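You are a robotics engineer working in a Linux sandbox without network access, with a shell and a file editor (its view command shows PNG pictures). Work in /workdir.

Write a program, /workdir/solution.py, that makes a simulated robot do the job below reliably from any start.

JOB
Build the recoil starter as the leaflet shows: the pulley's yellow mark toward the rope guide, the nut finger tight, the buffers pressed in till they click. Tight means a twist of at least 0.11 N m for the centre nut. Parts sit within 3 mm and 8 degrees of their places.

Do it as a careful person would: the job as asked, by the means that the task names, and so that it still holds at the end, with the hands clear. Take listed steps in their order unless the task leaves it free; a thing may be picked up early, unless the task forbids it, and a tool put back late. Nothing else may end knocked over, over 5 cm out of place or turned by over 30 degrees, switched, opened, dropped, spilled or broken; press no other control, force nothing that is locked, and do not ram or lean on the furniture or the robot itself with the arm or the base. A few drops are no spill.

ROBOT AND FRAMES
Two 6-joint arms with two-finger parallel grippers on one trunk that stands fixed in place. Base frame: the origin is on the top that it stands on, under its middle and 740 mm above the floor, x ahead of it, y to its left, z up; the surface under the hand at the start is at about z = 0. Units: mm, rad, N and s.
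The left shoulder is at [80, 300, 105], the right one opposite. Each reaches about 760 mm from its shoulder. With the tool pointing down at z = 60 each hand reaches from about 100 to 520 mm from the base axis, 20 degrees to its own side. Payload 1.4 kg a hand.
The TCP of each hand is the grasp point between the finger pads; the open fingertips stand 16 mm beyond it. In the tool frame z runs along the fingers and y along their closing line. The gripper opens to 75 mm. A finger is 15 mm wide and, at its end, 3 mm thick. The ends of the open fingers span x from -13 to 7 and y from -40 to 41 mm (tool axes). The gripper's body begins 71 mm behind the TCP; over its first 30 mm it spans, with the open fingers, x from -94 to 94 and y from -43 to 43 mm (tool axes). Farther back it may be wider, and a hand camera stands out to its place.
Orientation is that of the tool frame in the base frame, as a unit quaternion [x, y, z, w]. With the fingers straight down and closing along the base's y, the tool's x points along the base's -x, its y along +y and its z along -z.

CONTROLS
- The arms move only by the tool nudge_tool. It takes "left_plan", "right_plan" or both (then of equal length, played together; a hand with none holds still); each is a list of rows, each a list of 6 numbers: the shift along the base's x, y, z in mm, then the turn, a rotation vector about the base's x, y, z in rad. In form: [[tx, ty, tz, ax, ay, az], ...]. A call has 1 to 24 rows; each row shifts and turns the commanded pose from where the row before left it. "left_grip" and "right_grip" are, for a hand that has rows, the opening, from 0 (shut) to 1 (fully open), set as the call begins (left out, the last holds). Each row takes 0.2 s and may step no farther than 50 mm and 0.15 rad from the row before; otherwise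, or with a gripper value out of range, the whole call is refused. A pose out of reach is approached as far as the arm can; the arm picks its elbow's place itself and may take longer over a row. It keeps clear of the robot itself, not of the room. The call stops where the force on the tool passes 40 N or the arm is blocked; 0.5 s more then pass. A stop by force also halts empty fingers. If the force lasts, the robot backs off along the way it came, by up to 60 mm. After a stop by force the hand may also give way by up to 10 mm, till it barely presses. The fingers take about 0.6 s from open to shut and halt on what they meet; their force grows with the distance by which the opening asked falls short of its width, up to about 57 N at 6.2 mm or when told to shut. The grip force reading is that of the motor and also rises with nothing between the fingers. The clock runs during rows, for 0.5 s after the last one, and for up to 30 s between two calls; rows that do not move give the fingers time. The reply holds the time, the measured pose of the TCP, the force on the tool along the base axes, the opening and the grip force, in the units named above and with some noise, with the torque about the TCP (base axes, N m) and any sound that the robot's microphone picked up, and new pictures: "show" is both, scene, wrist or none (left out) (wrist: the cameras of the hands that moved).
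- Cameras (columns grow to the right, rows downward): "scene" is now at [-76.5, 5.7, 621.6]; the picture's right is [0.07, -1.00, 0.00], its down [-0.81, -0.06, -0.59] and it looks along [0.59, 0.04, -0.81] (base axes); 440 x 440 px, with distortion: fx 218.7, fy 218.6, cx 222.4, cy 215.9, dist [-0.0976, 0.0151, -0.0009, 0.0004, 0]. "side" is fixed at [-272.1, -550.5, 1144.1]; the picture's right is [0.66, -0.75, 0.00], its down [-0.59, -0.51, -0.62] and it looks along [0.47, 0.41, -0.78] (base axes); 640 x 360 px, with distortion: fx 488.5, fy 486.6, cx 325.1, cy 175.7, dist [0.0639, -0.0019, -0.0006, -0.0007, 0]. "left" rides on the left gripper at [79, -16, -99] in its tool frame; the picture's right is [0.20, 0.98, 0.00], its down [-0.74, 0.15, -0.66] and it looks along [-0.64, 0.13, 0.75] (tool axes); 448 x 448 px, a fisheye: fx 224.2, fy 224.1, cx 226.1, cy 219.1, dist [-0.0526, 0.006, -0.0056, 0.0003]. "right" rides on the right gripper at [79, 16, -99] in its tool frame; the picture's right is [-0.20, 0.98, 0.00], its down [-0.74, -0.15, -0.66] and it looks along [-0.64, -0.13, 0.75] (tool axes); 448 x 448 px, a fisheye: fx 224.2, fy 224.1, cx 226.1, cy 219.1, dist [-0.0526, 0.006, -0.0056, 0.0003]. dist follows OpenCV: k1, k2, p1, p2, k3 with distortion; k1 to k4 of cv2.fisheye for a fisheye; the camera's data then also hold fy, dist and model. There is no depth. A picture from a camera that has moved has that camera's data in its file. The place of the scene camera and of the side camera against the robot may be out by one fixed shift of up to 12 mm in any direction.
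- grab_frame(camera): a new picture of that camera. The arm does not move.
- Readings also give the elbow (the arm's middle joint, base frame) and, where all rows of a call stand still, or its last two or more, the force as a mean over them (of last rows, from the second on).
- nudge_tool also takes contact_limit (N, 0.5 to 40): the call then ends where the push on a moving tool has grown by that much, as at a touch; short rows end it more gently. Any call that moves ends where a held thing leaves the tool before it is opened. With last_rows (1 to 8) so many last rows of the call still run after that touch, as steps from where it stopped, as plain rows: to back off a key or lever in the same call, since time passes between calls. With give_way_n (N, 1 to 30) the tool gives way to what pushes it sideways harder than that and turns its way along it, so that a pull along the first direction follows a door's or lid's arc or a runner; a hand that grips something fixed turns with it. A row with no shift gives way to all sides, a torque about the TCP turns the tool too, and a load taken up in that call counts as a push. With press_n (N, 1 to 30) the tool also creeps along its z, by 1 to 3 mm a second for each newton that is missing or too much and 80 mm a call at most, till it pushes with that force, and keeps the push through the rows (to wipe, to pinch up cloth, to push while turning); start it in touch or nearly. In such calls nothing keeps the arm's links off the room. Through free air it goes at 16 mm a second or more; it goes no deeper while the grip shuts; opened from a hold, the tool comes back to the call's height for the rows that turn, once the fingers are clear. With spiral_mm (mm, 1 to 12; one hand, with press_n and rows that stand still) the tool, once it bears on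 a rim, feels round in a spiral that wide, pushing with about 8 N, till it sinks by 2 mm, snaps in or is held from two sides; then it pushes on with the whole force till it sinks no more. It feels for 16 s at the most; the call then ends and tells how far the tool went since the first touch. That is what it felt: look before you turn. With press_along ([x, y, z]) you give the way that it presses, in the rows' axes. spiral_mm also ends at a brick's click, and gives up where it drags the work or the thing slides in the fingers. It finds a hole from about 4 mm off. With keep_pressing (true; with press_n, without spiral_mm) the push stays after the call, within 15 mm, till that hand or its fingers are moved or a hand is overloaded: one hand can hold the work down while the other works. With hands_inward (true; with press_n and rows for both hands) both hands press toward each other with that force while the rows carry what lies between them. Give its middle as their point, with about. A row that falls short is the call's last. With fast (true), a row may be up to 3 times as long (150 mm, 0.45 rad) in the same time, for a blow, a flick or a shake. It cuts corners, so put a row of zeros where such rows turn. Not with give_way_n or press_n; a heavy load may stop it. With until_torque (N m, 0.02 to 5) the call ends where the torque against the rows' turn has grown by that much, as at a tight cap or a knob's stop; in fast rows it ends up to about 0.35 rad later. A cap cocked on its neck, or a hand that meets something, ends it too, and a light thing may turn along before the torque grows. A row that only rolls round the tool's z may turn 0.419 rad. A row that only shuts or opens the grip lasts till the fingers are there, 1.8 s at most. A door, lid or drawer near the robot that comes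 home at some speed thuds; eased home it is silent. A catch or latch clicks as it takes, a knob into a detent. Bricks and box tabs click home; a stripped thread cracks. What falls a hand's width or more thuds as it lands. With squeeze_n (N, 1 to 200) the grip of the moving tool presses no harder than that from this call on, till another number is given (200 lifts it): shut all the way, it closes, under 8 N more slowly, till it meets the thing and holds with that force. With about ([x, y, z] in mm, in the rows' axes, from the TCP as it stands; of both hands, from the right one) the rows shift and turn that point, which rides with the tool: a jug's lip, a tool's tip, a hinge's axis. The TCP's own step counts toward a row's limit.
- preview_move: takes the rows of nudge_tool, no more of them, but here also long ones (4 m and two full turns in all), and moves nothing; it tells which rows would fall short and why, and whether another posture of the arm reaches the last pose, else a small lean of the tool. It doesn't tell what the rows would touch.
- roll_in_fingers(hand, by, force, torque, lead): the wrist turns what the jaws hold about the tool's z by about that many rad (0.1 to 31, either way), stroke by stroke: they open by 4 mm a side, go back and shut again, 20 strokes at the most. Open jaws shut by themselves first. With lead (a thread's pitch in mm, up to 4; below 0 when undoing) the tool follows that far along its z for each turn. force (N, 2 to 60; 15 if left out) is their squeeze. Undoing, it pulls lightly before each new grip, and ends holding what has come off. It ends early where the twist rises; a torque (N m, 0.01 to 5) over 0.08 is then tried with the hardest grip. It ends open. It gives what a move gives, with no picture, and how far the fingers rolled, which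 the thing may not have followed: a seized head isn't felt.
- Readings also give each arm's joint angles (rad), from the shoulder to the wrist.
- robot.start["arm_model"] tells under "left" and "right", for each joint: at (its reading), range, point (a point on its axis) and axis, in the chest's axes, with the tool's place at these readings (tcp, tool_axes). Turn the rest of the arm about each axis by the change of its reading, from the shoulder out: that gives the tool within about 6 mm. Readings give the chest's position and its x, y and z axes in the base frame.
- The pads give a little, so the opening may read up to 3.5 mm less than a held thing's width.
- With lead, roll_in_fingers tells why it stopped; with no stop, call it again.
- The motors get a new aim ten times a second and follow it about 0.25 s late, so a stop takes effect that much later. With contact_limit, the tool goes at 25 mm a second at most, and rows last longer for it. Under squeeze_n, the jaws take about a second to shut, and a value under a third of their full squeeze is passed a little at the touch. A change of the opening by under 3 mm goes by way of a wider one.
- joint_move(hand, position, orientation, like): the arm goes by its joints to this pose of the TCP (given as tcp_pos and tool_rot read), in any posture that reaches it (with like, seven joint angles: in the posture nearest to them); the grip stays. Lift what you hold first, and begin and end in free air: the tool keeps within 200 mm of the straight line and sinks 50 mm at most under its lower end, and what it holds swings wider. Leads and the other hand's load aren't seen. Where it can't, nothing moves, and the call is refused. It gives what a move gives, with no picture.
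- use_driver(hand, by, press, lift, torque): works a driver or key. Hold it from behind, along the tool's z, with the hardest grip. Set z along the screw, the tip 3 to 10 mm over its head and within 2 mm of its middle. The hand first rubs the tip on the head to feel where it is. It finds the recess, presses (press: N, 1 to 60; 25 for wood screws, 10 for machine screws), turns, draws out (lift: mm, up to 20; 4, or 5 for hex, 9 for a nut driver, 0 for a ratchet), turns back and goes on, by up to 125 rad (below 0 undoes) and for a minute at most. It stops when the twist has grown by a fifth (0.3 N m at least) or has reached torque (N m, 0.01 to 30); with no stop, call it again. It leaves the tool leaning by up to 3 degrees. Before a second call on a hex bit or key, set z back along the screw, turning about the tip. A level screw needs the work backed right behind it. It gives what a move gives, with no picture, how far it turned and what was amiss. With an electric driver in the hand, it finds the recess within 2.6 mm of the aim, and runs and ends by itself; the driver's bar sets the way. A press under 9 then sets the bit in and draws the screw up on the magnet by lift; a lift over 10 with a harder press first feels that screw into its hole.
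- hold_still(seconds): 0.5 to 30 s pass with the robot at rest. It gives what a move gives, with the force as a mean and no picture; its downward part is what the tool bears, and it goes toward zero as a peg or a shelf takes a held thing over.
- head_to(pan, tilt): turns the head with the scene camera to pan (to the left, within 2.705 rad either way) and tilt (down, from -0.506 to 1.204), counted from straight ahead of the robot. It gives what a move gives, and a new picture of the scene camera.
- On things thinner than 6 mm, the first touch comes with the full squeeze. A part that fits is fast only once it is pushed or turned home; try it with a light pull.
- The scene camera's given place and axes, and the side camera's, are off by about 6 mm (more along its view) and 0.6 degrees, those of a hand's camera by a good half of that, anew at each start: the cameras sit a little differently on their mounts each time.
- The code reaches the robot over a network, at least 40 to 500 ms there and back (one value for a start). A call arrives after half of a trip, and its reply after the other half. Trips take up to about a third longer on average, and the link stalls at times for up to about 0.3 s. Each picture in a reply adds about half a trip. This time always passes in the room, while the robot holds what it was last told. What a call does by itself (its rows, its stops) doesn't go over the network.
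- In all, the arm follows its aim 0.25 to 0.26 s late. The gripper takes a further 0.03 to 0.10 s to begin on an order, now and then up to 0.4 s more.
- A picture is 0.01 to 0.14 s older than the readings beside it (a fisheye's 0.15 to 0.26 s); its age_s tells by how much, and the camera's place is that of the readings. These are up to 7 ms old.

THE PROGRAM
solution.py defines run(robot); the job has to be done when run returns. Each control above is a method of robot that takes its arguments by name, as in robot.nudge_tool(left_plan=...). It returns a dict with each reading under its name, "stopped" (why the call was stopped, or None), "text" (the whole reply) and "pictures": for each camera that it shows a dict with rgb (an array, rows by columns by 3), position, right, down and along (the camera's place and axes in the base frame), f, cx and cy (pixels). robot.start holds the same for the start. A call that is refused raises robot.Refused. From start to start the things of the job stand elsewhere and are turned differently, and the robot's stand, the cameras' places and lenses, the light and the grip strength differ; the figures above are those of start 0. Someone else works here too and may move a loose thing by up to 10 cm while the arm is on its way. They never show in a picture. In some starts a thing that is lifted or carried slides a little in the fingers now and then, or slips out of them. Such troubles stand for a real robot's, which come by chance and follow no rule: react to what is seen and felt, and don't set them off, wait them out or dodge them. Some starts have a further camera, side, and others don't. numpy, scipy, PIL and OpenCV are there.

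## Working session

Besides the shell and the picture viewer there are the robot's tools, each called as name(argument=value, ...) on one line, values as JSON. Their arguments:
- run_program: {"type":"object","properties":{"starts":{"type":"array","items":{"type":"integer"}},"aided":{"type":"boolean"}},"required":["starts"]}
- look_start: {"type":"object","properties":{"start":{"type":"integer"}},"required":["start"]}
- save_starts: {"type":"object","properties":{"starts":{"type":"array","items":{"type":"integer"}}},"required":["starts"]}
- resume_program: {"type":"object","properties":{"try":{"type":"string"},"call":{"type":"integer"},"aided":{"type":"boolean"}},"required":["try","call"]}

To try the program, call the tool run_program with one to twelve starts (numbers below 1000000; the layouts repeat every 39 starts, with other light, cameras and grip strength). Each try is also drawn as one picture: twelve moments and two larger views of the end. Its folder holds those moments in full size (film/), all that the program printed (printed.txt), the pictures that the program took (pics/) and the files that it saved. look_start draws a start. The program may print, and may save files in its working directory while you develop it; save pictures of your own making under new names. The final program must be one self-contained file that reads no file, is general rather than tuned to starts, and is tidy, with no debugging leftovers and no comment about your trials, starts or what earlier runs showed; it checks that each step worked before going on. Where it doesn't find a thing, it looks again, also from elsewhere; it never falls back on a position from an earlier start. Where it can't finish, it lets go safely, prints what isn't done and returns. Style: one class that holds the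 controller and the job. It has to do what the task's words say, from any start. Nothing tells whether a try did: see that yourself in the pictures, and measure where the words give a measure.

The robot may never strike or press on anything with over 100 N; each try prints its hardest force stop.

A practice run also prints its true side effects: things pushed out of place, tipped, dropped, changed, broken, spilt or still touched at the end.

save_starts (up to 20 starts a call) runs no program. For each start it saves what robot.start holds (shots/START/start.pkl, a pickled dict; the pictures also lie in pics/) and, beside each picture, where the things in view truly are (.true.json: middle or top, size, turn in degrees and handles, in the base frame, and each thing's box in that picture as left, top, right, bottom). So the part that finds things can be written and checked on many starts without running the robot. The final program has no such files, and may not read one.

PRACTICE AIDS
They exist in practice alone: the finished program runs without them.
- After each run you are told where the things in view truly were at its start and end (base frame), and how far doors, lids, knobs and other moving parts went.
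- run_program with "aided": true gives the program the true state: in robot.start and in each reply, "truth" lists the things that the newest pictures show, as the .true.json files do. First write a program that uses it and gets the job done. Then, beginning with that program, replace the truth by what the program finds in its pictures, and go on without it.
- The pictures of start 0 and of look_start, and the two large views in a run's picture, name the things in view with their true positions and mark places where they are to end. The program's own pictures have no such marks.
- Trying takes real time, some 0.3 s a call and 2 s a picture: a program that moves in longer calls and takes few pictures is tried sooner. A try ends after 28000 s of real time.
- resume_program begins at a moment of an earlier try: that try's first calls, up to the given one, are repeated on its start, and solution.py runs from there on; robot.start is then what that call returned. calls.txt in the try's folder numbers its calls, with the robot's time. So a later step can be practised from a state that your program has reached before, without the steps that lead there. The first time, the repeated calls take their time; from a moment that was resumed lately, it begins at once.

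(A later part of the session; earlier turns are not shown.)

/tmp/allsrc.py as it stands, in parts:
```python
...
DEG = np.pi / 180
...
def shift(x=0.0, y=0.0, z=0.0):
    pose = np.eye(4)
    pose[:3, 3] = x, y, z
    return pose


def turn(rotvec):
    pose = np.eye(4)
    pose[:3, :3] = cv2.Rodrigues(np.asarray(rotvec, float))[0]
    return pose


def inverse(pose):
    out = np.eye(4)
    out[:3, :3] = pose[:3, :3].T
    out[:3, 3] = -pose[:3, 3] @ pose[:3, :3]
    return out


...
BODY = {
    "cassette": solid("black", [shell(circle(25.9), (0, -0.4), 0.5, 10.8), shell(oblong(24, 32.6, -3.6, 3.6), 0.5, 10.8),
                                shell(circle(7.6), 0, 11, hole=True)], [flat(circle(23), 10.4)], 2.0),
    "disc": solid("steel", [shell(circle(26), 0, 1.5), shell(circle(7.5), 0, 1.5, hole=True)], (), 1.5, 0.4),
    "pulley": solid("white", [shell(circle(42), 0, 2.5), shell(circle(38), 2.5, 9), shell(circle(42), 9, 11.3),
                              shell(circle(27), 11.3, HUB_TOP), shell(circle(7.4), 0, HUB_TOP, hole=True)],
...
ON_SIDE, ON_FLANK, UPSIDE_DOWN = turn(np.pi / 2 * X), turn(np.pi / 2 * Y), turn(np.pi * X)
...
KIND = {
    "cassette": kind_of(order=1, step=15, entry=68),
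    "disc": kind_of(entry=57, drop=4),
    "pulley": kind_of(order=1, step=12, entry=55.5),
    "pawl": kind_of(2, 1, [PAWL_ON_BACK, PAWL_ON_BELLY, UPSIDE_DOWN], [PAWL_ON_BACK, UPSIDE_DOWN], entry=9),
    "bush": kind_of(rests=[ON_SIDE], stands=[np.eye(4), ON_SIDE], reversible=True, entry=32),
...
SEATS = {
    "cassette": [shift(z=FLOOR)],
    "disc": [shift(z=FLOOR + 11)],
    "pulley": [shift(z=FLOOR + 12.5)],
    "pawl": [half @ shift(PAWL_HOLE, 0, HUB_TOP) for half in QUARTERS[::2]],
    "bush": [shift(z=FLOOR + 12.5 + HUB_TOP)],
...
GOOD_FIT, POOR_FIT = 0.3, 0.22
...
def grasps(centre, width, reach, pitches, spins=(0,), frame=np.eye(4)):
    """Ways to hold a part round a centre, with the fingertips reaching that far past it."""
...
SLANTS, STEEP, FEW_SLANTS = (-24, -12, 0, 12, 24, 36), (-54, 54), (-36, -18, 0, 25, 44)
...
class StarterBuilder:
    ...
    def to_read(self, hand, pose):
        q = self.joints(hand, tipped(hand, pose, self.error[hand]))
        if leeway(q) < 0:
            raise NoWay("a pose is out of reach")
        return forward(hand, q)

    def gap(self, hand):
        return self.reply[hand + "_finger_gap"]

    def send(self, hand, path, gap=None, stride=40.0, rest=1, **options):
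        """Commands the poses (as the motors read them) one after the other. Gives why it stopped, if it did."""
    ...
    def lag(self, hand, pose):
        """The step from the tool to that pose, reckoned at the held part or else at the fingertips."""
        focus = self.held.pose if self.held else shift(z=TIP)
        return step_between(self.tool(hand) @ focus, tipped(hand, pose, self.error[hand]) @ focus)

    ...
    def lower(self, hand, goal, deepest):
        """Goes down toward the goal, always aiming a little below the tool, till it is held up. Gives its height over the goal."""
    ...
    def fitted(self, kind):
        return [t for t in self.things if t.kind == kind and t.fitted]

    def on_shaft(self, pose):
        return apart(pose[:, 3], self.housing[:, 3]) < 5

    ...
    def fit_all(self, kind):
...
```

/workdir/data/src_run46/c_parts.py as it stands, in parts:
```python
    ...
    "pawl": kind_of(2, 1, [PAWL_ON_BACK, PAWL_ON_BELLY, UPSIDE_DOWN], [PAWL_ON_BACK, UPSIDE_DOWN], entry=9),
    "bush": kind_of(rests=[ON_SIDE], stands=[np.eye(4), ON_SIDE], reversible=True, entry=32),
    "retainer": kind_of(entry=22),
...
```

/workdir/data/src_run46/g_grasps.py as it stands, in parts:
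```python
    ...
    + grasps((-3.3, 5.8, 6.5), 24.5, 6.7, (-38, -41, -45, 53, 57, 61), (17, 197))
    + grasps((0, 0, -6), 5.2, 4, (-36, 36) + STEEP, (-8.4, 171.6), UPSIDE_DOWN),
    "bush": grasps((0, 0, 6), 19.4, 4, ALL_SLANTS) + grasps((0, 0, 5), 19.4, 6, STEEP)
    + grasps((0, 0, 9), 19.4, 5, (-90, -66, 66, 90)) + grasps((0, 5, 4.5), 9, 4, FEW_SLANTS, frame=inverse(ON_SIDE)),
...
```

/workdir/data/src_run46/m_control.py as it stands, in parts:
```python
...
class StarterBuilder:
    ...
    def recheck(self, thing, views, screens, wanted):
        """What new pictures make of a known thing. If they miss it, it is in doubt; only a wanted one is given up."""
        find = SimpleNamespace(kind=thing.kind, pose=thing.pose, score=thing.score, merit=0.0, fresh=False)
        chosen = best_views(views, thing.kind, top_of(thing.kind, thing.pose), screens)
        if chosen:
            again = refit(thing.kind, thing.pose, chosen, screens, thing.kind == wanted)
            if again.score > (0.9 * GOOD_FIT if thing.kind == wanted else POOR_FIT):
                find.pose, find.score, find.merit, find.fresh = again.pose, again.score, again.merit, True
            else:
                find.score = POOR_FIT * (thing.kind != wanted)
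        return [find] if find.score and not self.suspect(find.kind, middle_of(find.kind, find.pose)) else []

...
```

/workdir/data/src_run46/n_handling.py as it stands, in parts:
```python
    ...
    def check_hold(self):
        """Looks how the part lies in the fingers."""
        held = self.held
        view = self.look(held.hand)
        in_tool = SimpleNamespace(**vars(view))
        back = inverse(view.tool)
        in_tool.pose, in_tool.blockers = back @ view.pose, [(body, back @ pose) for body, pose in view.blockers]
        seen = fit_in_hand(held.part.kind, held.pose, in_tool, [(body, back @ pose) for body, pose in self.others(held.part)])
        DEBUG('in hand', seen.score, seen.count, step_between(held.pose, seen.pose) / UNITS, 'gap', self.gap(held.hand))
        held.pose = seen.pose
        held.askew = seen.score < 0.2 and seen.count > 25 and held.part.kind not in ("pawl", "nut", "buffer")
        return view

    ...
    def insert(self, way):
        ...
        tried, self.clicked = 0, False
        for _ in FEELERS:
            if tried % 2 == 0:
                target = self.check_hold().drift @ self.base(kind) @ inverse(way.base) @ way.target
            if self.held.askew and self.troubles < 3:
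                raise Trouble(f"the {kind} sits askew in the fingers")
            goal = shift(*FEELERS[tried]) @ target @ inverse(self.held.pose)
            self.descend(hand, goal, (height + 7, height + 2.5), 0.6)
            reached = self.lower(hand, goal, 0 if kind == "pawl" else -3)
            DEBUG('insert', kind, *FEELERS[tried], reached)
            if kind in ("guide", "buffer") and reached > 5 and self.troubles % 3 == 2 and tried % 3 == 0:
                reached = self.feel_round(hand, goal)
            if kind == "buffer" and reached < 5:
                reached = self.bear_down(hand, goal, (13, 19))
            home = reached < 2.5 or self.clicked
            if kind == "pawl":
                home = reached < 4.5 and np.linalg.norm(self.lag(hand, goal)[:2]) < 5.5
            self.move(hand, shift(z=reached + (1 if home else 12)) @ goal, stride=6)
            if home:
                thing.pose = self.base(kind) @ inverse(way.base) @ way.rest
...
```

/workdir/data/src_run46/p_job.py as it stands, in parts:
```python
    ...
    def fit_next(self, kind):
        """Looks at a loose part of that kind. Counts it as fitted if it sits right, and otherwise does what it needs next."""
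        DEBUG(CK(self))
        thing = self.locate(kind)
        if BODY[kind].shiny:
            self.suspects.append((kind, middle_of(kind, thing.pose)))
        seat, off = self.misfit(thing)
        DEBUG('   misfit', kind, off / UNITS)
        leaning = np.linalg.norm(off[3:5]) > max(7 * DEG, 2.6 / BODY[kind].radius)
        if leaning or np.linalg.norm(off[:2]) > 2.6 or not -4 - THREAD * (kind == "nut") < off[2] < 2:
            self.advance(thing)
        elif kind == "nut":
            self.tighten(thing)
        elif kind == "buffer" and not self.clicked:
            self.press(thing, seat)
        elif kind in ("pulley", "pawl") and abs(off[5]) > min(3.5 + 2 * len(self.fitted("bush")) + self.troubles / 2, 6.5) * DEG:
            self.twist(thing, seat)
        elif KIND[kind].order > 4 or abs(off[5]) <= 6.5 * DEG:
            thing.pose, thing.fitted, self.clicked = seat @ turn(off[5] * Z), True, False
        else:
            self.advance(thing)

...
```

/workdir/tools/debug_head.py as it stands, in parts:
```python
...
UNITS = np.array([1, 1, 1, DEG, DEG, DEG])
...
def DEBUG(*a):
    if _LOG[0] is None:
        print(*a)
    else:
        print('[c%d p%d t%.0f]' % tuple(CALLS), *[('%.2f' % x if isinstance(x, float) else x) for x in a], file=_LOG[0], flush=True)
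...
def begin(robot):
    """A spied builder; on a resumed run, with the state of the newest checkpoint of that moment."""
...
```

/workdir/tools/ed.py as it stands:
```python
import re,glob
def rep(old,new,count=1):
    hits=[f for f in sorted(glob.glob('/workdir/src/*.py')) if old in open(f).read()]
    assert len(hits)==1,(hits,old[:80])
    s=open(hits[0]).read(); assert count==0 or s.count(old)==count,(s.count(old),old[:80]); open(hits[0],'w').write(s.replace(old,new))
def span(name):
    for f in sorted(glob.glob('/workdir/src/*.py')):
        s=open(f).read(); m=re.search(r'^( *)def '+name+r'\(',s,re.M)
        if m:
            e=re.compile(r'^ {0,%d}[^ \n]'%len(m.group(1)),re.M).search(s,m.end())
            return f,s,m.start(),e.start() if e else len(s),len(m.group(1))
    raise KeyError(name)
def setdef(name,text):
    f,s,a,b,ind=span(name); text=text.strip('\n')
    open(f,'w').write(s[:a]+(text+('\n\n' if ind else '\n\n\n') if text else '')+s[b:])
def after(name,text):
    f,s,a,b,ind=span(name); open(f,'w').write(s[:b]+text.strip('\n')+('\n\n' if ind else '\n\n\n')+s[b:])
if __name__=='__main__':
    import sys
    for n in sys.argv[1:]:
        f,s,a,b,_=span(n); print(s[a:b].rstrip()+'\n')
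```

```bash
cd /workdir && ./rw 046 172 right 392 410 | cut -c1-200; W=170 ./lg 046 172 385 | head -20; ./py tools/ed.py push
```

```text
392 preview_move {'plan': ([-1.04,-13.14,-7.24,-0.13,0.03,1.92],14)} every row is in reach
393 {'plan': ([-1.04,-13.14,-7.24,-0.13,0.03,1.92],15),'grip': 1.0} tcp_pos: [532.6,-372.0,48.3] wrist_force: [-0.9,0.9,-0.6] torque: [-0.01,0.01,-0.03] finger_gap: 74.9 grip_force: 0.0 right joints a
394 {'plan': ([0.0,0.0,0.0,0.0,0.0,0.0],2)} tcp_pos: [532.6,-371.9,48.3] wrist_force: [-0.5,1.4,-0.2] mean force: [-0.35,-0.19,-0.08] torque: [0.0,0.02,-0.02] finger_gap: 74.9 grip_force: 0.0 right jo
395 grab_frame {'camera': 'right'} taken
396 {'plan': ([0.0,0.0,0.0,0.0,0.0,0.0],3),'grip': 0.08} tcp_pos: [531.5,-372.0,46.8] wrist_force: [-1.5,0.2,-0.6] mean force: [-1.48,-0.03,-0.44] torque: [-0.02,-0.02,0.01] finger_gap: 5.5 grip_force
397 preview_move {'plan': ([29.77,-2.99,-38.93,-0.38,-0.09,0.77],17)} every row is in reach
398 preview_move {'plan': ([98.33,-3.68,-11.62,-0.38,-0.09,0.77],15)} every row is in reach
399 {'plan': ([98.33,-3.68,-11.62,-0.38,-0.09,0.77],9),'grip': 0.08} tcp_pos: [630.4,-375.2,38.1] wrist_force: [-0.2,-0.1,0.2] torque: [0.04,0.0,0.01] finger_gap: 5.5 grip_force: 0.1 right joints allo
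400 {'plan': ([0.42,-0.37,-12.03,-0.0,-0.0,0.0],4)} tcp_pos: [631.7,-376.8,29.2] wrist_force: [-2.9,-0.6,1.2] torque: [0.05,0.0,0.0] finger_gap: 5.5 grip_force: 0.1 right joints allow a turn about the
401 {'plan': ([-0.52,0.83,-17.71,-0.0,-0.0,0.0],4)} tcp_pos: [633.6,-375.1,21.7] wrist_force: [-2.1,-0.4,0.9] torque: [0.01,0.0,-0.03] finger_gap: 5.5 grip_force: 0.1 right joints allow a turn about t
402 {'plan': ([-2.55,-0.52,-10.04,-0.0,0.03,0.0],3)} tcp_pos: [632.6,-376.7,13.7] wrist_force: [0.7,-0.3,0.4] torque: [-0.03,0.04,0.0] finger_gap: 5.5 grip_force: 0.1 right joints allow a turn about t
403 {'plan': ([-2.78,1.92,-3.83,0.0,0.0,0.01],2)} tcp_pos: [630.5,-375.5,11.0] wrist_force: [-3.0,-0.5,-0.2] torque: [0.0,-0.03,-0.01] finger_gap: 5.5 grip_force: 0.1 right joints allow a turn about t
404 {'plan': ([-58.18,0.11,-0.29,-0.0,0.0,0.0],17)} tcp_pos: [571.9,-375.2,11.7] wrist_force: [-0.2,-0.5,1.1] torque: [-0.05,0.01,0.03] finger_gap: 5.5 grip_force: 0.1 right joints allow a turn about 
405 {'plan': ([-0.95,0.22,25.35,-0.0,-0.01,0.0],4)} tcp_pos: [570.1,-375.4,29.6] wrist_force: [-0.1,-0.1,-0.7] torque: [0.01,-0.01,0.01] finger_gap: 5.5 grip_force: 0.0 right joints allow a turn about
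406 preview_move {'plan': ([-78.39,3.03,17.66,0.35,0.21,-0.8],16)} every row is in reach
407 {'plan': ([-78.39,3.03,17.66,0.35,0.21,-0.8],9)} tcp_pos: [491.7,-369.8,51.5] wrist_force: [-1.6,-0.3,-0.7] torque: [0.03,0.03,0.03] finger_gap: 5.5 grip_force: 0.1 right joints allow a turn about
408 {'plan': ([0.0,0.0,0.0,0.0,0.0,0.0],3),'grip': 1.0} tcp_pos: [492.5,-369.2,51.0] wrist_force: [-0.3,0.1,0.3] mean force: [-0.06,-0.23,0.08] torque: [0.0,0.02,0.02] finger_gap: 75.0 grip_force: 0.0
409 {'plan': ([0.0,0.0,0.0,0.0,0.0,0.0],2)} tcp_pos: [492.5,-369.2,51.0] wrist_force: [-0.7,0.0,0.1] mean force: [-0.15,-0.23,-0.2] torque: [-0.01,0.03,-0.02] finger_gap: 75.0 grip_force: 0.1 right jo
410 grab_frame {'camera': 'right'} taken
    def push(self, thing, gain, slack=0.0):
        hand, tool, slide = self.plan_push(thing, gain, slack)
        DEBUG('push', thing.kind, hand, slide[:3, 3], posture_of(hand, tool)[3:] / DEG)
        self.handled.add(thing.kind)
        self.failures.append((hand, tool, 1.0, 30 * DEG))
        self.travel(hand, shift(z=HOVER) @ tool, PUSH_GAP)
        self.descend(hand, tool, (14, 0), 2.5)
        self.send(hand, [self.to_read(hand, shift(*share * slide[:3, 3]) @ tool) for share in (0.35, 0.7, 1, 0.9)], stride=5)
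        thing.pose = slide @ thing.pose
        self.clue = middle_of(thing.kind, thing.pose)
        self.rise(hand, HOVER)
grep: /workdir/runs/038_start172/log.txt: No such file or directory
```

```bash
cd /workdir && cat lg | head; ./py tools/ed.py kind_of plan twist | head -150
```

```text
#!/bin/bash
# ./lg RUN START [from-call]
grep -v 'cand\|  housing' /workdir/runs/$(printf %03d $1)_start$2/log.txt | awk -v c=${3:-0} '{n=substr($1,3)+0; if (n>=c) print}' | sed 's/array//g; s/; the commanded pose is now the measured one//; s/stopped in row [0-9]* ([a-z]* hand): the/STOP/; s/np.float64//g; s/  */ /g; s/, /,/g; s/\.0\b//g; s/ p[0-9]* t[0-9]*\]/]/' | cut -c1-${W:-170}
def kind_of(count=1, order=24, rests=(), stands=(np.eye(4),), reversible=False, step=30, entry=0.0, drop=0.0):
    """order: how often it looks the same in a full turn; rests: turns by which it can lie other than upright;
    stands: those in which it may be laid down; entry: how far over its seat it meets what guides it there;
    drop: how far over its seat it is let go."""
    return SimpleNamespace(count=count, order=order, rests=[np.eye(4), *rests], stands=stands, reversible=reversible,
                           step=step * DEG, entry=entry - drop, drop=drop)

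    def plan(self, thing, seats, slack=0.0):
        """The first of the transfers that bring a thing to one of the seats or, with none, to another spot."""
        kind, room, turns = thing.kind, self.room(None, [thing]), symmetries(thing.kind)
        hands = self.hands
        holds = list(itertools.product(hands, GRASPS[kind]))
        in_part = np.array([turns @ grasp.pose for grasp in GRASPS[kind]])
        places, tools, costs, gaps, passed = [], ([], []), ([], []), {}, {}

        def add(pose, role):
            places.append((pose, role))
            lift, margin = (self.lift(thing), 0.02) if len(places) == 1 else (max(HOVER, (KIND[kind].entry + 12) * (role == "seat")), 0.05)
            for k, poses in enumerate((pose @ in_part, leaving(kind, role, pose, pose @ in_part))):
                tools[k].append(np.vstack([poses] * len(hands)))
                cost = np.vstack([strain(hand, poses, lift, self.error[hand], margin) + self.distrust(hand, poses) for hand in hands])
                cost += [[grasp.cost * (1 if role != "seat" else 14 if kind == "baffle" else 4) if k else TRANSFER] for _, grasp in holds]
                cost += [[12 * (kind == "pawl" and grasp.width < 6 and not k and pose[2, 2] > -0.7)] for _, grasp in holds]
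                steep = tools[k][-1][..., 2, 2] < (-0.45 if kind == "pawl" or role == "seat" else -0.7)
                costs[k].append(np.where(steep & (k == 1 or role != "seat"), cost, np.inf))

        def passes(k, place, hold, way):
            step, tool = (k, place, hold, way), tools[k][place][hold, way]
            if step not in passed:
                passed[step] = self.passable(holds[hold][0], gaps[step], tool)
            if not passed[step]:
                costs[k][place] += resemblance(tools[k][place], tool, 25 * DEG)
                costs[k][place][hold, way] = np.inf
            return passed[step]

        def search(goals):
            least = [np.array([cost.min(1) for cost in side]) for side in costs]
            while len(passed) < 30:
                total, chain = cheapest_chain(*least, goals)
                steps = [(k, place, hold, costs[k][place][hold].argmin())
                         for source, hold, target in chain for k, place in enumerate((source, target))]
                unchecked = [step for step in steps if step not in gaps]
                if not unchecked and (total > 100 or all(passes(*step) for step in steps[:2])):
                    return total, steps
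                for k, place, hold, way in unchecked:
                    cost, gaps[k, place, hold, way] = crowding(room, tools[k][place][hold, way], holds[hold][1].width,
                                                               k, slack * (place == 0))
                    costs[k][place][hold, way] += cost
                for k, place, _, _ in steps:
                    least[k][place] = costs[k][place].min(1)
            return np.inf, []

        thing.pose = settled(kind, thing.pose, self.floors(kind))
        add(thing.pose, "bench")
        for role, poses in (("seat", seats), ("ledge", seats and self.ledges(thing))):
            for pose in poses:
                add(pose, role)
        goals = range(1, len(seats) + 1)
        total, steps = search(goals) if seats else (np.inf, [])
        if total > (len(steps) + 1) * TRANSFER * 0.8:
            for spot, rest in itertools.product(self.free_spots(thing), KIND[kind].stands):
                for yaw in headings(kind, rest, 30 * DEG):
                    add(resting(kind, rest, yaw, spot), "bench")
            total, steps = search(goals or [k for k, (pose, _) in enumerate(places) if extent(pose, thing.pose, 0) > 40 + BODY[kind].radius])
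        DEBUG('plan', kind, round(total, 1), [(holds[h][0][0], int(p), places[p][1][0], int(h) % len(in_part), (posture_of(holds[h][0], tools[k][p][h, w])[3:] / DEG).round().astype(int).tolist(), gaps[k, p, h, w]) for k, p, h, w in steps])
        if total > 100:
            raise NoWay(f"there is no way to take the {kind}")
        (_, _, hold, way), (_, place, _, other_way) = steps[:2]
        hand, grasp = holds[hold]
        spin = turns[other_way] @ inverse(turns[way])
        return SimpleNamespace(hand=hand, grasp=turns[way] @ grasp.pose, width=grasp.width,
                               gaps=[gaps[step] for step in steps[:2]],
                               target=tools[1][place][hold, other_way] @ inverse(turns[way] @ grasp.pose),
                               rest=places[place][0] @ spin, role=places[place][1], base=self.base(kind))

    def twist(self, thing, seat):
        """Turns a part, without lifting it, till it stands as the seat does."""
        way = self.plan(thing, [seat])
        if way.role != "seat":
            raise NoWay(f"there is no way to turn the {thing.kind}")
        pose = self.grip(thing, way)
        angle = step_between(thing.pose, seat)[5]
        self.swing(way.hand, pose, way.grasp, angle)
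        self.move_with_pawls(thing, thing.pose @ turn(angle * Z))
        self.let_go(way.hand, way.gaps[1])
        self.look(way.hand)
```

```bash
cd /workdir && ./py tools/ed.py swing grip set_down put_away bear_down lift; for s in 112 110 172; do W=150 ./lg 46 $s | grep -A8 "insert cassette" | head -4;  W=150 ./lg 46 $s | grep -B4 "insert cassette" | head -4; done
```

```text
    def swing(self, hand, pose, grasp, angle, **options):
        """Takes the tool round the axis of a part that stands in that pose."""
        angles = np.linspace(0, angle, int(abs(angle) / 0.14) + 2)[1:]
        return self.send(hand, [self.to_read(hand, pose @ turn(a * Z) @ grasp) for a in angles], **options)

    def grip(self, thing, way):
        """Takes hold of a thing. Gives the pose in which a last look has shown it."""
        hand, body = way.hand, BODY[thing.kind]
        self.travel(hand, shift(z=HOVER) @ thing.pose @ way.grasp, way.gaps[0])
        view = self.look(hand)
        from_above = unit(view.pose[:3, 3] - thing.pose[:3, 3])[2] > 0.4
        doubt = spread(2, 2, 0.3, 0.3, 0.3, 2) if from_above else spread(1, 1, 0.8, 0.3, 0.3, 1)
        seen = max((fit(body, shift(x, y) @ thing.pose, [view], doubt, (5, 4, 3, 2, 1.5), self.others(thing), thing.pose)
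                    for x, y in [(0, 0), *2 * np.array(CORNERS)]), key=lambda f: f.score)
        DEBUG('hover', seen.score, seen.count, step_between(thing.pose, seen.pose) / UNITS)
        if seen.count < 12:
            seen.pose = thing.pose
        elif seen.score < min(0.45 * thing.score, GOOD_FIT):
            if thing.score < 1.2 * GOOD_FIT:
                thing.pose = None
            raise Trouble(f"the {thing.kind} is no longer in its place")
        self.handled.add(thing.kind)
        self.descend(hand, seen.pose @ way.grasp, (15, 8), np.clip((way.gaps[0] - way.width) / 7, 0.7, 2))
        self.descend(hand, seen.pose @ way.grasp, (0,), 2.5)
        in_tool = inverse(self.tool(hand)) @ seen.pose
        self.set_gap(hand, 0, squeeze_n=SQUEEZE)
        DEBUG('gripped', self.gap(hand), self.reply[hand + '_grip_force'], step_between(inverse(way.grasp), in_tool) / UNITS)
        in_tool[1, 3] = inverse(way.grasp)[1, 3]
        if not max(way.width - 4.5, 1) < self.gap(hand) < way.width + 0.8 + (thing.kind == "pawl"):
            self.let_go(hand, way.gaps[0])
            raise Trouble(f"the fingers have missed the {thing.kind}")
        self.held = SimpleNamespace(part=thing, hand=hand, pose=in_tool, gap=self.gap(hand), width=way.width, askew=False)
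        self.suspects.clear()
        return seen.pose

    def set_down(self, way):
        """Lays the held part on the bench or, with more care, on a ledge."""
        hand, thing = way.hand, self.held.part
        goal = way.target @ inverse(self.held.pose)
        self.travel(hand, shift(z=HOVER) @ goal)
        if way.role == "ledge":
            goal = self.check_hold().drift @ way.target @ inverse(self.held.pose)
            self.descend(hand, goal, (12, 4), 0.8)
        else:
            self.descend(hand, goal, (20 if self.held.askew else 6,), 4)
        self.move(hand, shift(z=self.lower(hand, goal, 0)) @ goal)
        self.let_go(hand, way.gaps[1])
        thing.pose, self.clue = way.rest, middle_of(thing.kind, way.rest)

    def put_away(self):
        """After a step that has failed: lays a held part down where it came from or on a free spot, and lifts the hand."""
        held = self.held
        if not held or self.gap(held.hand) < 1:
            if held:
                held.part.pose = None
            if self.working:
                self.let_go(self.working, max(self.gap(self.working), 24))
            return
        hand, thing = held.hand, held.part
        spots = sorted(self.free_spots(thing), key=lambda spot: abs(apart(spot, arm_base(hand)) - 280))
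        poses = [thing.pose] * (not self.in_housing(thing.pose) and not held.askew)
        poses += [resting(thing.kind, thing.pose - shift(*thing.pose[:3, 3]) + np.eye(4), yaw, spot)
                  for spot in spots for yaw in np.arange(0, 360, 30) * DEG]
        if self.in_housing(self.tool(hand)):
            self.rise(hand, max(TRAVEL_HEIGHT - self.tool(hand)[2, 3], 0))
        for pose in poses:
            tool = pose @ inverse(held.pose)
            cost, gap = crowding(self.room(None, [thing]), shift(z=2) @ tool, held.width, True)
            if np.isfinite(cost + strain(hand, tool, HOVER, self.error[hand], 0.01)):
                self.set_down(SimpleNamespace(hand=hand, role="bench", target=pose, rest=pose, gaps=(gap, gap)))
                return
        raise NoWay(f"there is no place to lay down the {thing.kind}")

    def bear_down(self, hand, goal, pushes):
        """Aims the tool ever farther below where it is held up, till there is a click. Gives its height over the goal."""
        height = -self.lag(hand, goal)[2]
        for push in pushes:
            if not self.clicked:
                self.move(hand, shift(z=height - push) @ goal, stride=4)
        DEBUG('pressed', -self.lag(hand, goal)[2], int(self.clicked), self.reply[hand + '_wrist_force'])
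        return -self.lag(hand, goal)[2]

    def lift(self, thing):
        return max(HOVER, STUD_TOP + 12 - carry(thing.pose, BODY[thing.kind].corners)[:, 2].min()) if self.on_shaft(thing.pose) else HOVER

[c177] insert cassette 0.00 0.00 1.92
[c180] CK cpu 58
[c193] located cassette 0.46 [ 274.62 -114.38 29.57] tilt 3.76 [([290,-114,29],-87,4)]
[c193] misfit cassette [-0.04 -0.91 1.47 -3.57 -1.2 4.79]
[c174] lower 8.64 [-1.29 -0.72 6.89 0.08 0.22 0.07] [-0.5,1.2,0.5] None
[c175] lower 0.89 [-0.54 -1.15 2.56 -0.13 0.14 0.14] [0.6,-0.2,1.3] None
[c176] lower -3.44 [-1. -1.6 2.18 -0.23 0.34 -0.02] [0.1,-0.2,3.6] None
[c177] lower -6.82 [-1.31 -1.78 1.92 -0.5 0.1 0.06] [0.6,-0.2,4.1] None
[c182] insert cassette 0.00 0.00 -1.89
[c185] CK cpu 52
[c193] located cassette 0.44 [334.08 132.39 27.04] tilt 0.75 [([340,137,28],-90,0)]
[c193] misfit cassette [ 0.15 0.97 -0.86 -0.13 -0.74 1.99]
[c179] lower -0.68 [ 0.41 -0.04 1.02 -0.36 0.2 -0.11] [-0.2,1,0.4] None
[c180] lower -4.98 [ 0.75 0.16 -1.88 -0.36 0.2 0.04] [0.5,-1.1,2.5] None
[c181] lower -5.00 [ 0.34 -0.32 -1.68 -0.35 0.2 -0.11] [-0.3,0.1,2] None
[c182] lower -10.68 [ 0.6 0.05 -1.89 -0.42 0.05 -0.01] [0.1,-1.6,4.6] None
[c166] insert cassette 0.00 0.00 46.01
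[c169] in hand 0.40 148 [-0.14 0. 0.27 -0.61 -0.4 -0.77] gap 49.70
[c172] lower 43.08 [-0.23 0.05 43.93 -0.01 0.07 0.01] [0,-1.1,0.1] None
[c173] lower 37.93 [-0.52 0.03 39.04 -0.02 0.05 0.17] [1,-0.1,0.5] None
[c163] lower 48.32 [ 0.1 -0.2 49.72 0.06 0.06 0.05] [0.1,0,-0.9] None
[c164] lower 43.72 [ 0.13 0.42 46.26 0.14 -0.03 0.12] [0.5,0.5,-0.1] None
[c165] lower 40.26 [ 0.32 0.15 45.96 0.23 -0.26 0.1 ] [-0.8,-0.4,2.2] None
[c166] lower 36.96 [ 0.22 0.39 46.01 0.39 -0.26 0.1 ] [1.1,-0.5,4.6] None
```

```bash
cd /workdir && cat > /tmp/e.py <<'EOF'
from ed import *
rep('''            if again.score > (0.9 * GOOD_FIT if thing.kind == wanted else POOR_FIT):''',
'''            if again.score > (POOR_FIT if thing.kind != wanted else GOOD_FIT * (0.45 if self.on_shaft(thing.pose) else 0.9)):''')
rep('''        held.askew = seen.score < 0.2 and seen.count > 25 and held.part.kind not in ("pawl", "nut", "buffer")''',
'''        held.askew = seen.count > 25 and seen.score < {"nut": -1, "pawl": 0.11, "buffer": 0.11}.get(held.part.kind, 0.2)''')
rep('''    + grasps((0, 0, -6), 5.2, 4, (-36, 36) + STEEP, (-8.4, 171.6), UPSIDE_DOWN),''',
'''    + grasps((0, 0, -6), 5.2, 4, (-36, 36) + STEEP, (-8.4, 171.6), UPSIDE_DOWN)
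    + grasps((0, 0, -6), 5.2, 4, [0], range(-8, 350, 45), UPSIDE_DOWN),''')
rep('''        leaning = np.linalg.norm(off[3:5]) > max(7 * DEG, 2.6 / BODY[kind].radius)''',
'''        leaning = np.linalg.norm(off[3:5]) > (2.5 * DEG if kind == "cassette" else max(7 * DEG, 2.6 / BODY[kind].radius))''')
rep('''reversible=True, entry=32),''','''reversible=True, entry=32, drop=3.5),''')
rep('''            reached = self.lower(hand, goal, 0 if kind == "pawl" else -3)
''','''            reached = self.lower(hand, goal, {"pawl": 0, "bush": -1}.get(kind, -3))
''')
rep('''            if kind in ("guide", "buffer") and reached > 5 and''','''            if kind == "cassette" and 0.5 < reached < 6:
                reached = self.wiggle(hand, goal)
            if kind in ("guide", "buffer") and reached > 5 and''')
after('feel_round','''    def wiggle(self, hand, goal):
        """Turns the held part to and fro under a light push, so that its tab finds the gap. Gives its height over the goal."""
        part, grasp = shift(z=-4) @ goal @ self.held.pose, inverse(self.held.pose)
        self.send(hand, [self.to_read(hand, part @ turn(angle * DEG * Z) @ grasp) for angle in (3, 6, 8, 4, 0, -3, -6, -8, -4, 0)])
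        DEBUG('wiggled', -self.lag(hand, goal) / UNITS)
        return -self.lag(hand, goal)[2]
''')
EOF
./py /tmp/e.py; grep -n "GOOD_FIT *[,=]" src/*.py | head -3; cat mains/full.py | head -70; cat build
```

```text
src/f_finding.py:4:GOOD_FIT, POOR_FIT = 0.3, 0.22

def run(robot):
    R, b, resumed = begin(robot)
    if resumed: b.prepare = lambda: None
    try: b.run()
    except Exception: print(traceback.format_exc()[-700:]); DEBUG(traceback.format_exc())
    DEBUG('END', [(t.kind, t.fitted) for t in b.things if not t.fitted], 'cpu', time.process_time())
#!/bin/bash
# [CK="run:start:call ..."] ./build main.py : dev build with the given main;  ./build : final build
cd /workdir
if [ -n "$1" ]; then cat src/[a-y]_*.py tools/debug_head.py "$@" > solution.py
python3 - $CK >> solution.py <<'E'
import sys,glob,base64,zlib
d={}
for a in sys.argv[1:]:
    r,s,c=map(int,a.split(':')); f=glob.glob('runs/%03d_start%d/ck_%d_*'%(r,s,c))[0]; d[float(f.split('_')[-1][:-4])]=base64.b64encode(zlib.compress(open(f,'rb').read()))
print('SAVED =',d)
E
else cat src/[a-z]_*.py | grep -v '^ *DEBUG(' > solution.py; fi
./py -c "compile(open('solution.py').read(),'s','exec')" && wc -l solution.py
```

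```bash
cd /workdir && for r in 43 45 46; do for d in runs/0${r}_start*; do awk '/plan (pawl|buffer)/{k=$5} /plan (cassette|disc|pulley|bush|retainer|nut|guide|baffle)/{k=""} /in hand/{ if (k!="" && $6<0.2) print FILENAME, k, $1, $6, $7}' $d/log.txt; done; done | head -40
```

```text
runs/043_start2/log.txt buffer [c817 0.19 54
runs/043_start22/log.txt pawl [c482 0.19 73
runs/043_start22/log.txt pawl [c514 0.18 74
runs/043_start4/log.txt pawl [c435 0.12 53
runs/043_start4/log.txt buffer [c957 0.15 68
runs/045_start148/log.txt buffer [c1098 0.15 70
runs/045_start29/log.txt buffer [c889 0.19 66
runs/045_start36/log.txt buffer [c950 0.19 70
runs/045_start45/log.txt pawl [c427 0.13 52
runs/046_start81/log.txt buffer [c1039 0.17 66
runs/046_start84/log.txt pawl [c412 0.08 55
runs/046_start85/log.txt pawl [c453 0.03 58
runs/046_start85/log.txt pawl [c470 0.02 59
runs/046_start85/log.txt pawl [c483 0.02 61
runs/046_start85/log.txt pawl [c500 0.02 61
runs/046_start85/log.txt pawl [c518 0.05 61
runs/046_start85/log.txt pawl [c534 0.04 60
runs/046_start85/log.txt pawl [c550 0.03 58
```

```bash
cd /workdir && W=130 ./lg 46 84 400 | grep -v lower | head -14; ls runs/046_start112 | grep ck_ | sort -t_ -k2 -n | head -4; ls runs/046_start85 | grep ck_ | sort -t_ -k2 -n | tail -14 | tr '\n' ' '; W=130 ./lg 46 110 | grep -n "plan bush" | head -3;  W=130 ./lg 46 72 | grep -B3 "plan bush" | head -5; W=130 ./lg 46 110 | grep -B3 "plan bush" | head -5; W=130 ./lg 46 84 | grep -B3 "plan bush" | head -5
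```

```text
[c402] pulley 0.55 [-0.57 -0.79 35. 0. 0. 1.15] sd 0.57 [([290,-110,48],-90,0)]
[c402] hover 0.50 86 [-1.11 0.53 -0.01 -0.04 0.01 0.73]
[c406] gripped 8.20 32.90 [ 1.06 0.97 0.83 -0.22 0.12 -0.32]
[c412] pulley 0.47 [-0.04 -0.3 35. 0. 0. -1.37] sd 2.15 [([290,-110,48],-90,0)]
[c412] in hand 0.08 55 [ 0.06 -0.01 0.03 0.02 0. -0.01] gap 8.20
[c418] CK cpu 153
[c423] pulley 0.46 [ 0.36 -0.41 35. 0. 0. -1.37] sd 1.38 [([290,-110,48],-90,0)]
[c428] pulley 0.58 [ 0.02 0.23 35. 0. 0. -0.15] sd 0.69 [([290,-110,48],-90,0)]
[c428] located pawl 0.58 [351.12 -34.83 22.47] tilt 89.84 [([352,-31,22],153,90),([296,-127,58],-88,0)]
[c428] misfit pawl [ 57.44 62.23 -35.6 19.66 111.24 108.57]
[c434] plan pawl 7.50 [('l',0,'b',29,[-7,-37,93],36.5),('l',1,'s',29,[52,-14,-11],36.5)]
[c439] pulley 0.51 [ 0.26 -0.21 35. 0. 0. -0.58] sd 0.89 [([290,-110,48],-90,0)]
[c439] hover 0.53 96 [-0.6 0.82 -0.02 0.03 -0.01 -0.58]
[c444] gripped 24.10 31.70 [-0.67 0.35 0.39 -0.09 0. -0.15]
ck_137_204.0.pkl
ck_180_299.7.pkl
ck_193_322.0.pkl
ck_246_397.4.pkl
ck_375_643.5.pkl ck_383_653.8.pkl ck_422_732.3.pkl ck_568_936.5.pkl ck_620_1027.5.pkl ck_665_1117.1.pkl ck_695_1175.1.pkl ck_736_1243.5.pkl ck_780_1328.1.pkl ck_809_1382.4.pkl ck_851_1462.7.pkl ck_894_1551.4.pkl ck_924_1609.2.pkl ck_960_1679.8.pkl 186:[c557] plan bush 4.50 [('r',0,'b',0,[4,-24,100],31.4),('r',1,'s',0,[7,23,-107],31.4)]
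244:[c689] plan bush 5.10 [('r',0,'b',5,[32,17,25],31.4),('r',1,'s',5,[24,28,47],31.4)]
[c646] pulley 0.63 [-0.84 0.35 35. 0. 0. -2.76] sd 0.45 [([340,90,48],-93,0)]
[c646] located bush 0.59 [262.63 114.83 6.18] tilt 0.42 [([257,117,5],-180,0)]
[c646] misfit bush [-82.79 28.29 -56.62 -0.04 -0.42 -2.4 ]
[c650] plan bush 4.20 [('r',0,'b',1,[3,-12,103],31.4),('r',1,'s',1,[3,12,-105],31.4)]
--
[c554] astray bush 0.51 [ 470.25 -160.91 21.47] 1.08
[c554] located bush 0.41 [ 470.25 -160.91 21.47] tilt 1.08 [([478,-154,20],-78,0)]
[c554] misfit bush [ 136.35 -295.59 -41.33 1.07 -0.13 -1.65]
[c557] plan bush 4.50 [('r',0,'b',0,[4,-24,100],31.4),('r',1,'s',0,[7,23,-107],31.4)]
--
[c549] pulley 0.47 [-0.51 0.12 35. 0. 0. -1.95] sd 5.34 [([290,-110,48],-92,0)]
[c554] located bush 0.42 [ 308.43 -285.06 9. ] tilt 0.40 [([312,-282,8],-58,0)]
[c554] misfit bush [ 20.22 -172.91 -53.8 0.4 -0.06 -5.83]
[c557] plan bush 3.70 [('r',0,'b',3,[12,-2,-9],31.4),('r',1,'s',3,[8,9,48],31.4)]
```

```bash
cd /workdir && cat > /tmp/e.py <<'EOF'
from ed import *
rep('''{"nut": -1, "pawl": 0.11, "buffer": 0.11}''','''{"nut": -1, "pawl": 0.06, "buffer": 0.06}''')
EOF
./py /tmp/e.py; cat > mains/t47.py <<'EOF'

def run(robot):
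    R, b, resumed = begin(robot)
    kind = next(k for k in SEATS if len(b.fitted(k)) < KIND[k].count)
    if kind == "cassette":
        real = b.insert
        def insert(way):
            way.target = way.target @ turn(7 * DEG * Z)
            b.insert = real
            real(way)
        b.insert = insert
        globals()['CK'] = lambda s: 'CK'
    try:
        b.fit_all(kind)
        if kind == "bush":
            for pawl in b.fitted("pawl"): pawl.fitted = False
            b.fit_all("pawl")
    except Exception: print(traceback.format_exc()[-700:]); DEBUG(traceback.format_exc())
    DEBUG('END', [(t.kind, t.fitted) for t in b.things if not t.fitted], 'cpu', time.process_time())
EOF
for s in 110 84 72; do ls runs/046_start$s | grep ck_ | sort -t_ -k2 -n | awk -F_ '$2>480 && $2<660' | tr '\n' ' '; echo; done
```

```text
ck_488_904.2.pkl ck_516_951.7.pkl ck_525_965.4.pkl ck_533_977.2.pkl ck_542_994.7.pkl 
ck_492_899.4.pkl ck_518_942.6.pkl ck_527_955.5.pkl ck_536_977.1.pkl ck_545_1001.5.pkl ck_585_1075.4.pkl 
ck_523_846.8.pkl ck_536_865.5.pkl ck_545_881.3.pkl ck_579_951.5.pkl ck_624_1029.9.pkl ck_637_1054.4.pkl 
```

```bash
cd /workdir && CK="46:112:137 46:110:542 46:84:545 46:72:637 46:85:568" ./build mains/t47.py
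```

```text
2471 solution.py
```

resume_program(try="046_start112", call=137, aided=true)

```text
start 112: the program ran to its end; ended at 364 s after 116 calls; force stops 0; side effects: none; picture: runs/047_start112/film.png
truly, at the start (base frame, mm): spring cassette middle [176.0, 207.0, 6.0], turned 113.0 degrees; spring cover disc middle [119.0, 7.0, 19.0], turned -114.0 degrees; rope pulley middle [330.0, 116.0, 13.0], turned 97.0 degrees; pawl middle [406.0, -49.0, 4.0], turned -8.0 degrees; pawl middle [96.0, -65.0, 4.0], turned -100.0 degrees; friction bush middle [282.0, -439.0, 5.0], turned -176.0 degrees; pawl retainer middle [407.0, -12.0, 6.0], turned 41.0 degrees; rope guide middle [432.0, -118.0, 9.0], turned -37.0 degrees; air baffle middle [404.0, -320.0, 8.0], turned -79.0 degrees; centre nut middle [201.0, -100.0, 6.0], turned -75.0 degrees; corner buffer middle [186.0, -224.0, 11.0], turned -153.0 degrees; corner buffer middle [204.0, 7.0, 11.0], turned -5.0 degrees; corner buffer middle [401.0, -190.0, 11.0], turned -108.0 degrees; corner buffer middle [129.0, -298.0, 11.0], turned 88.0 degrees; starter parts board middle [225.0, -335.0, 12.0], turned -90.0 degrees; starter leaflet middle [597.0, -136.0, 133.0], turned -90.0 degrees
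truly, at the end (base frame, mm): spring cassette middle [290.0, -113.0, 28.0], turned -91.0 degrees; spring cover disc middle [119.0, 7.0, 19.0], turned -114.0 degrees; rope pulley middle [330.0, 116.0, 13.0], turned 97.0 degrees; pawl middle [406.0, -49.0, 4.0], turned -8.0 degrees; pawl middle [96.0, -65.0, 4.0], turned -100.0 degrees; friction bush middle [282.0, -439.0, 5.0], turned -176.0 degrees; pawl retainer middle [407.0, -12.0, 6.0], turned 41.0 degrees; rope guide middle [432.0, -118.0, 9.0], turned -37.0 degrees; air baffle middle [404.0, -320.0, 8.0], turned -79.0 degrees; centre nut middle [201.0, -100.0, 6.0], turned -75.0 degrees; corner buffer middle [186.0, -224.0, 11.0], turned -153.0 degrees; corner buffer middle [204.0, 7.0, 11.0], turned -5.0 degrees; corner buffer middle [401.0, -190.0, 11.0], turned -108.0 degrees; corner buffer middle [129.0, -298.0, 11.0], turned 88.0 degrees; shim board middle [119.0, 7.0, 9.0], turned -114.0 degrees; starter parts board middle [225.0, -335.0, 12.0], turned -90.0 degrees
```

resume_program(try="046_start110", call=542, aided=true)

```text
start 110: the program ran to its end; ended at 1140 s after 81 calls; force stops 0; side effects: none; picture: runs/048_start110/film.png
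truly, at the start (base frame, mm): spring cassette middle [359.0, 345.0, 6.0], turned -44.0 degrees; spring cover disc middle [178.0, 263.0, 19.0], turned -71.0 degrees; rope pulley middle [177.0, 157.0, 13.0], turned 4.0 degrees; pawl middle [141.0, -163.0, 4.0], turned 38.0 degrees; pawl middle [149.0, 48.0, 4.0], turned -92.0 degrees; friction bush middle [478.0, -154.0, 20.0], turned -78.0 degrees; pawl retainer middle [482.0, 404.0, 6.0], turned -98.0 degrees; rope guide middle [196.0, 411.0, 9.0], turned 10.0 degrees; air baffle middle [498.0, -196.0, 8.0], turned 49.0 degrees; centre nut middle [245.0, 41.0, 7.0], turned 91.0 degrees; corner buffer middle [179.0, -211.0, 11.0], turned 68.0 degrees; corner buffer middle [472.0, -51.0, 11.0], turned 35.0 degrees; corner buffer middle [121.0, -79.0, 11.0], turned -129.0 degrees; corner buffer middle [480.0, 152.0, 11.0], turned -79.0 degrees; base gasket middle [450.0, -360.0, 19.0], turned -90.0 degrees; gasket board middle [450.0, -405.0, 9.0], turned -90.0 degrees
truly, at the end (base frame, mm): spring cassette middle [340.0, 137.0, 28.0], turned -91.0 degrees; spring cover disc middle [340.0, 140.0, 34.0], turned 78.0 degrees; rope pulley middle [340.0, 140.0, 48.0], turned -90.0 degrees; pawl middle [334.0, 156.0, 58.0], turned 92.0 degrees; pawl middle [346.0, 123.0, 58.0], turned -89.0 degrees; friction bush middle [340.0, 140.0, 62.0], turned -49.0 degrees; pawl retainer middle [482.0, 404.0, 6.0], turned -98.0 degrees; air baffle middle [498.0, -196.0, 8.0], turned 49.0 degrees; centre nut middle [245.0, 41.0, 7.0], turned 91.0 degrees; corner buffer middle [179.0, -211.0, 11.0], turned 68.0 degrees; corner buffer middle [472.0, -51.0, 11.0], turned 35.0 degrees; corner buffer middle [121.0, -79.0, 11.0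], turned -129.0 degrees; corner buffer middle [480.0, 152.0, 11.0], turned -79.0 degrees; new piston middle [250.0, -420.0, 18.0], turned -90.0 degrees; piston pin middle [245.0, -492.0, 16.0], turned -90.0 degrees; cylinder barrel middle [255.0, -328.0, 30.0], turned -90.0 degrees
```

```bash
cd /workdir; W=140 ./lg 47 112 | grep -v "pulley" | grep "insert\|wiggl\|misfit\|TROUBLE\|located" | head -30; W=140 ./lg 48 110 | grep "insert\|wiggl\|misfit\|TROUBLE\|located\|lower" | tail -22
```

```text
[c149] located cassette 0.61 [160.65 206.21 4.06] tilt 0.55 [([176,207,6],113,0)]
[c149] misfit cassette [-112.42 313.61 -23.81 0.05 -0.76 -155.15]
[c189] insert cassette 0.00 0.00 1.65
[c190] wiggled [-0.36 -0.75 1.52 -0.85 0.31 -0.48]
[c206] located cassette 0.47 [ 275. -114.09 29.34] tilt 3.90 [([291,-113,29],-79,4)]
[c206] misfit cassette [-0.04 -0.67 1.23 -3.58 -1.56 12.13]
[c241] insert cassette 0.00 0.00 -0.26
[c253] located cassette 0.48 [ 273.84 -112.96 27.2 ] tilt 0.70 [([290,-113,28],-91,0)]
[c253] misfit cassette [-0.69 0.86 -0.7 -0.04 -0.7 1.27]
[c554] located bush 0.42 [ 470.34 -160.88 21.18] tilt 0.91 [([478,-154,20],-78,0)]
[c554] misfit bush [ 136.48 -295.58 -41.62 0.63 -0.66 2.89]
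[c575] lower 24.62 [-0.47 -0.51 22.44 -0.77 0.16 -0.13] [1.4,1,0.5] None
[c576] lower 16.44 [-0.13 -0.71 14.52 -0.73 0.01 -0.16] [1.2,1.6,1.6] None
[c577] lower 8.52 [ 0.47 -0.7 6.81 -0.73 0.01 -0.16] [0.4,1.5,0.4] None
[c578] lower 0.81 [-0.04 0.27 3.99 -0.14 0.05 -0.03] [2.2,0.7,1.8] None
[c579] lower -2.01 [-0.45 0.52 3.79 0.01 0.08 -0.04] [1.4,1.2,1.3] None
[c580] lower -5.21 [-0.53 0.65 3.58 0.39 0.02 -0.06] [-2.3,-3.7,0.2] None
[c580] insert bush 0.00 0.00 3.58
[c590] lower -1.26 [-0.97 0.9 1.05 0.23 0.17 0.09] [2.2,2,2.6] None
[c591] lower -3.00 [-0.47 0.53 0.56 0.35 0.11 0.16] [0.7,-0.1,2.3] None
[c592] lower -8.44 [-0.54 0.66 0.34 0.71 0.05 0.05] [0.7,0.6,3.3] None
[c592] insert bush 0.00 0.00 0.34
[c606] located bush 0.65 [333.85 134.16 62.15] tilt 0.41 [([340,140,62],-49,0)]
[c606] misfit bush [-0.04 -0.58 -0.65 0.27 -0.31 -0.09]
[c615] located pawl 0.81 [328.56 151.4 57.44] tilt 0.24 [([334,156,58],92,0),([346,123,58],-89,0)]
[c615] misfit pawl [ 1.14 0.17 -0.34 0.21 -0.11 0.77]
[c623] located pawl 0.80 [338.71 116.63 57.07] tilt 0.24 [([334,156,58],92,0),([346,123,58],-89,0)]
[c623] misfit pawl [-0.88 -1.23 -0.75 -0.17 -0.18 -1.03]
```

```bash
cd /workdir && for r in 041 042 043 045 046; do echo -n "$r: "; for d in runs/${r}_start*; do s=${d##*start}; e=$(grep -c "END \[('shim board', False), ('parts board', False)\]\|END \[\]" $d/log.txt); echo -n "$((s%39))$([ $e = 1 ] && echo "" || echo "!") "; done; echo; done; tail -1 runs/046_start110/log.txt | cut -c1-200
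```

```text
041: 11 12 14 15 17 26 3 34! 5 6! 8 9 
042: 10 0 1! 7 13 16! 21 24 27 30! 31! 34 
043: 31! 18 19 2 20 22 23 32! 35 37 4 16! 
045: 27 16! 31 25 28 29 30 33! 36 38 6 32! 
046: 32 34! 16 0 11 12 26 33 3 6! 7! 13 
[c1558 p187 t2949] END [('shim board', False), ('parts board', False)] cpu 389.58
```

```bash
cd /workdir && cp -r src data/src_run49 && ./build mains/full.py
```

```text
2459 solution.py
```

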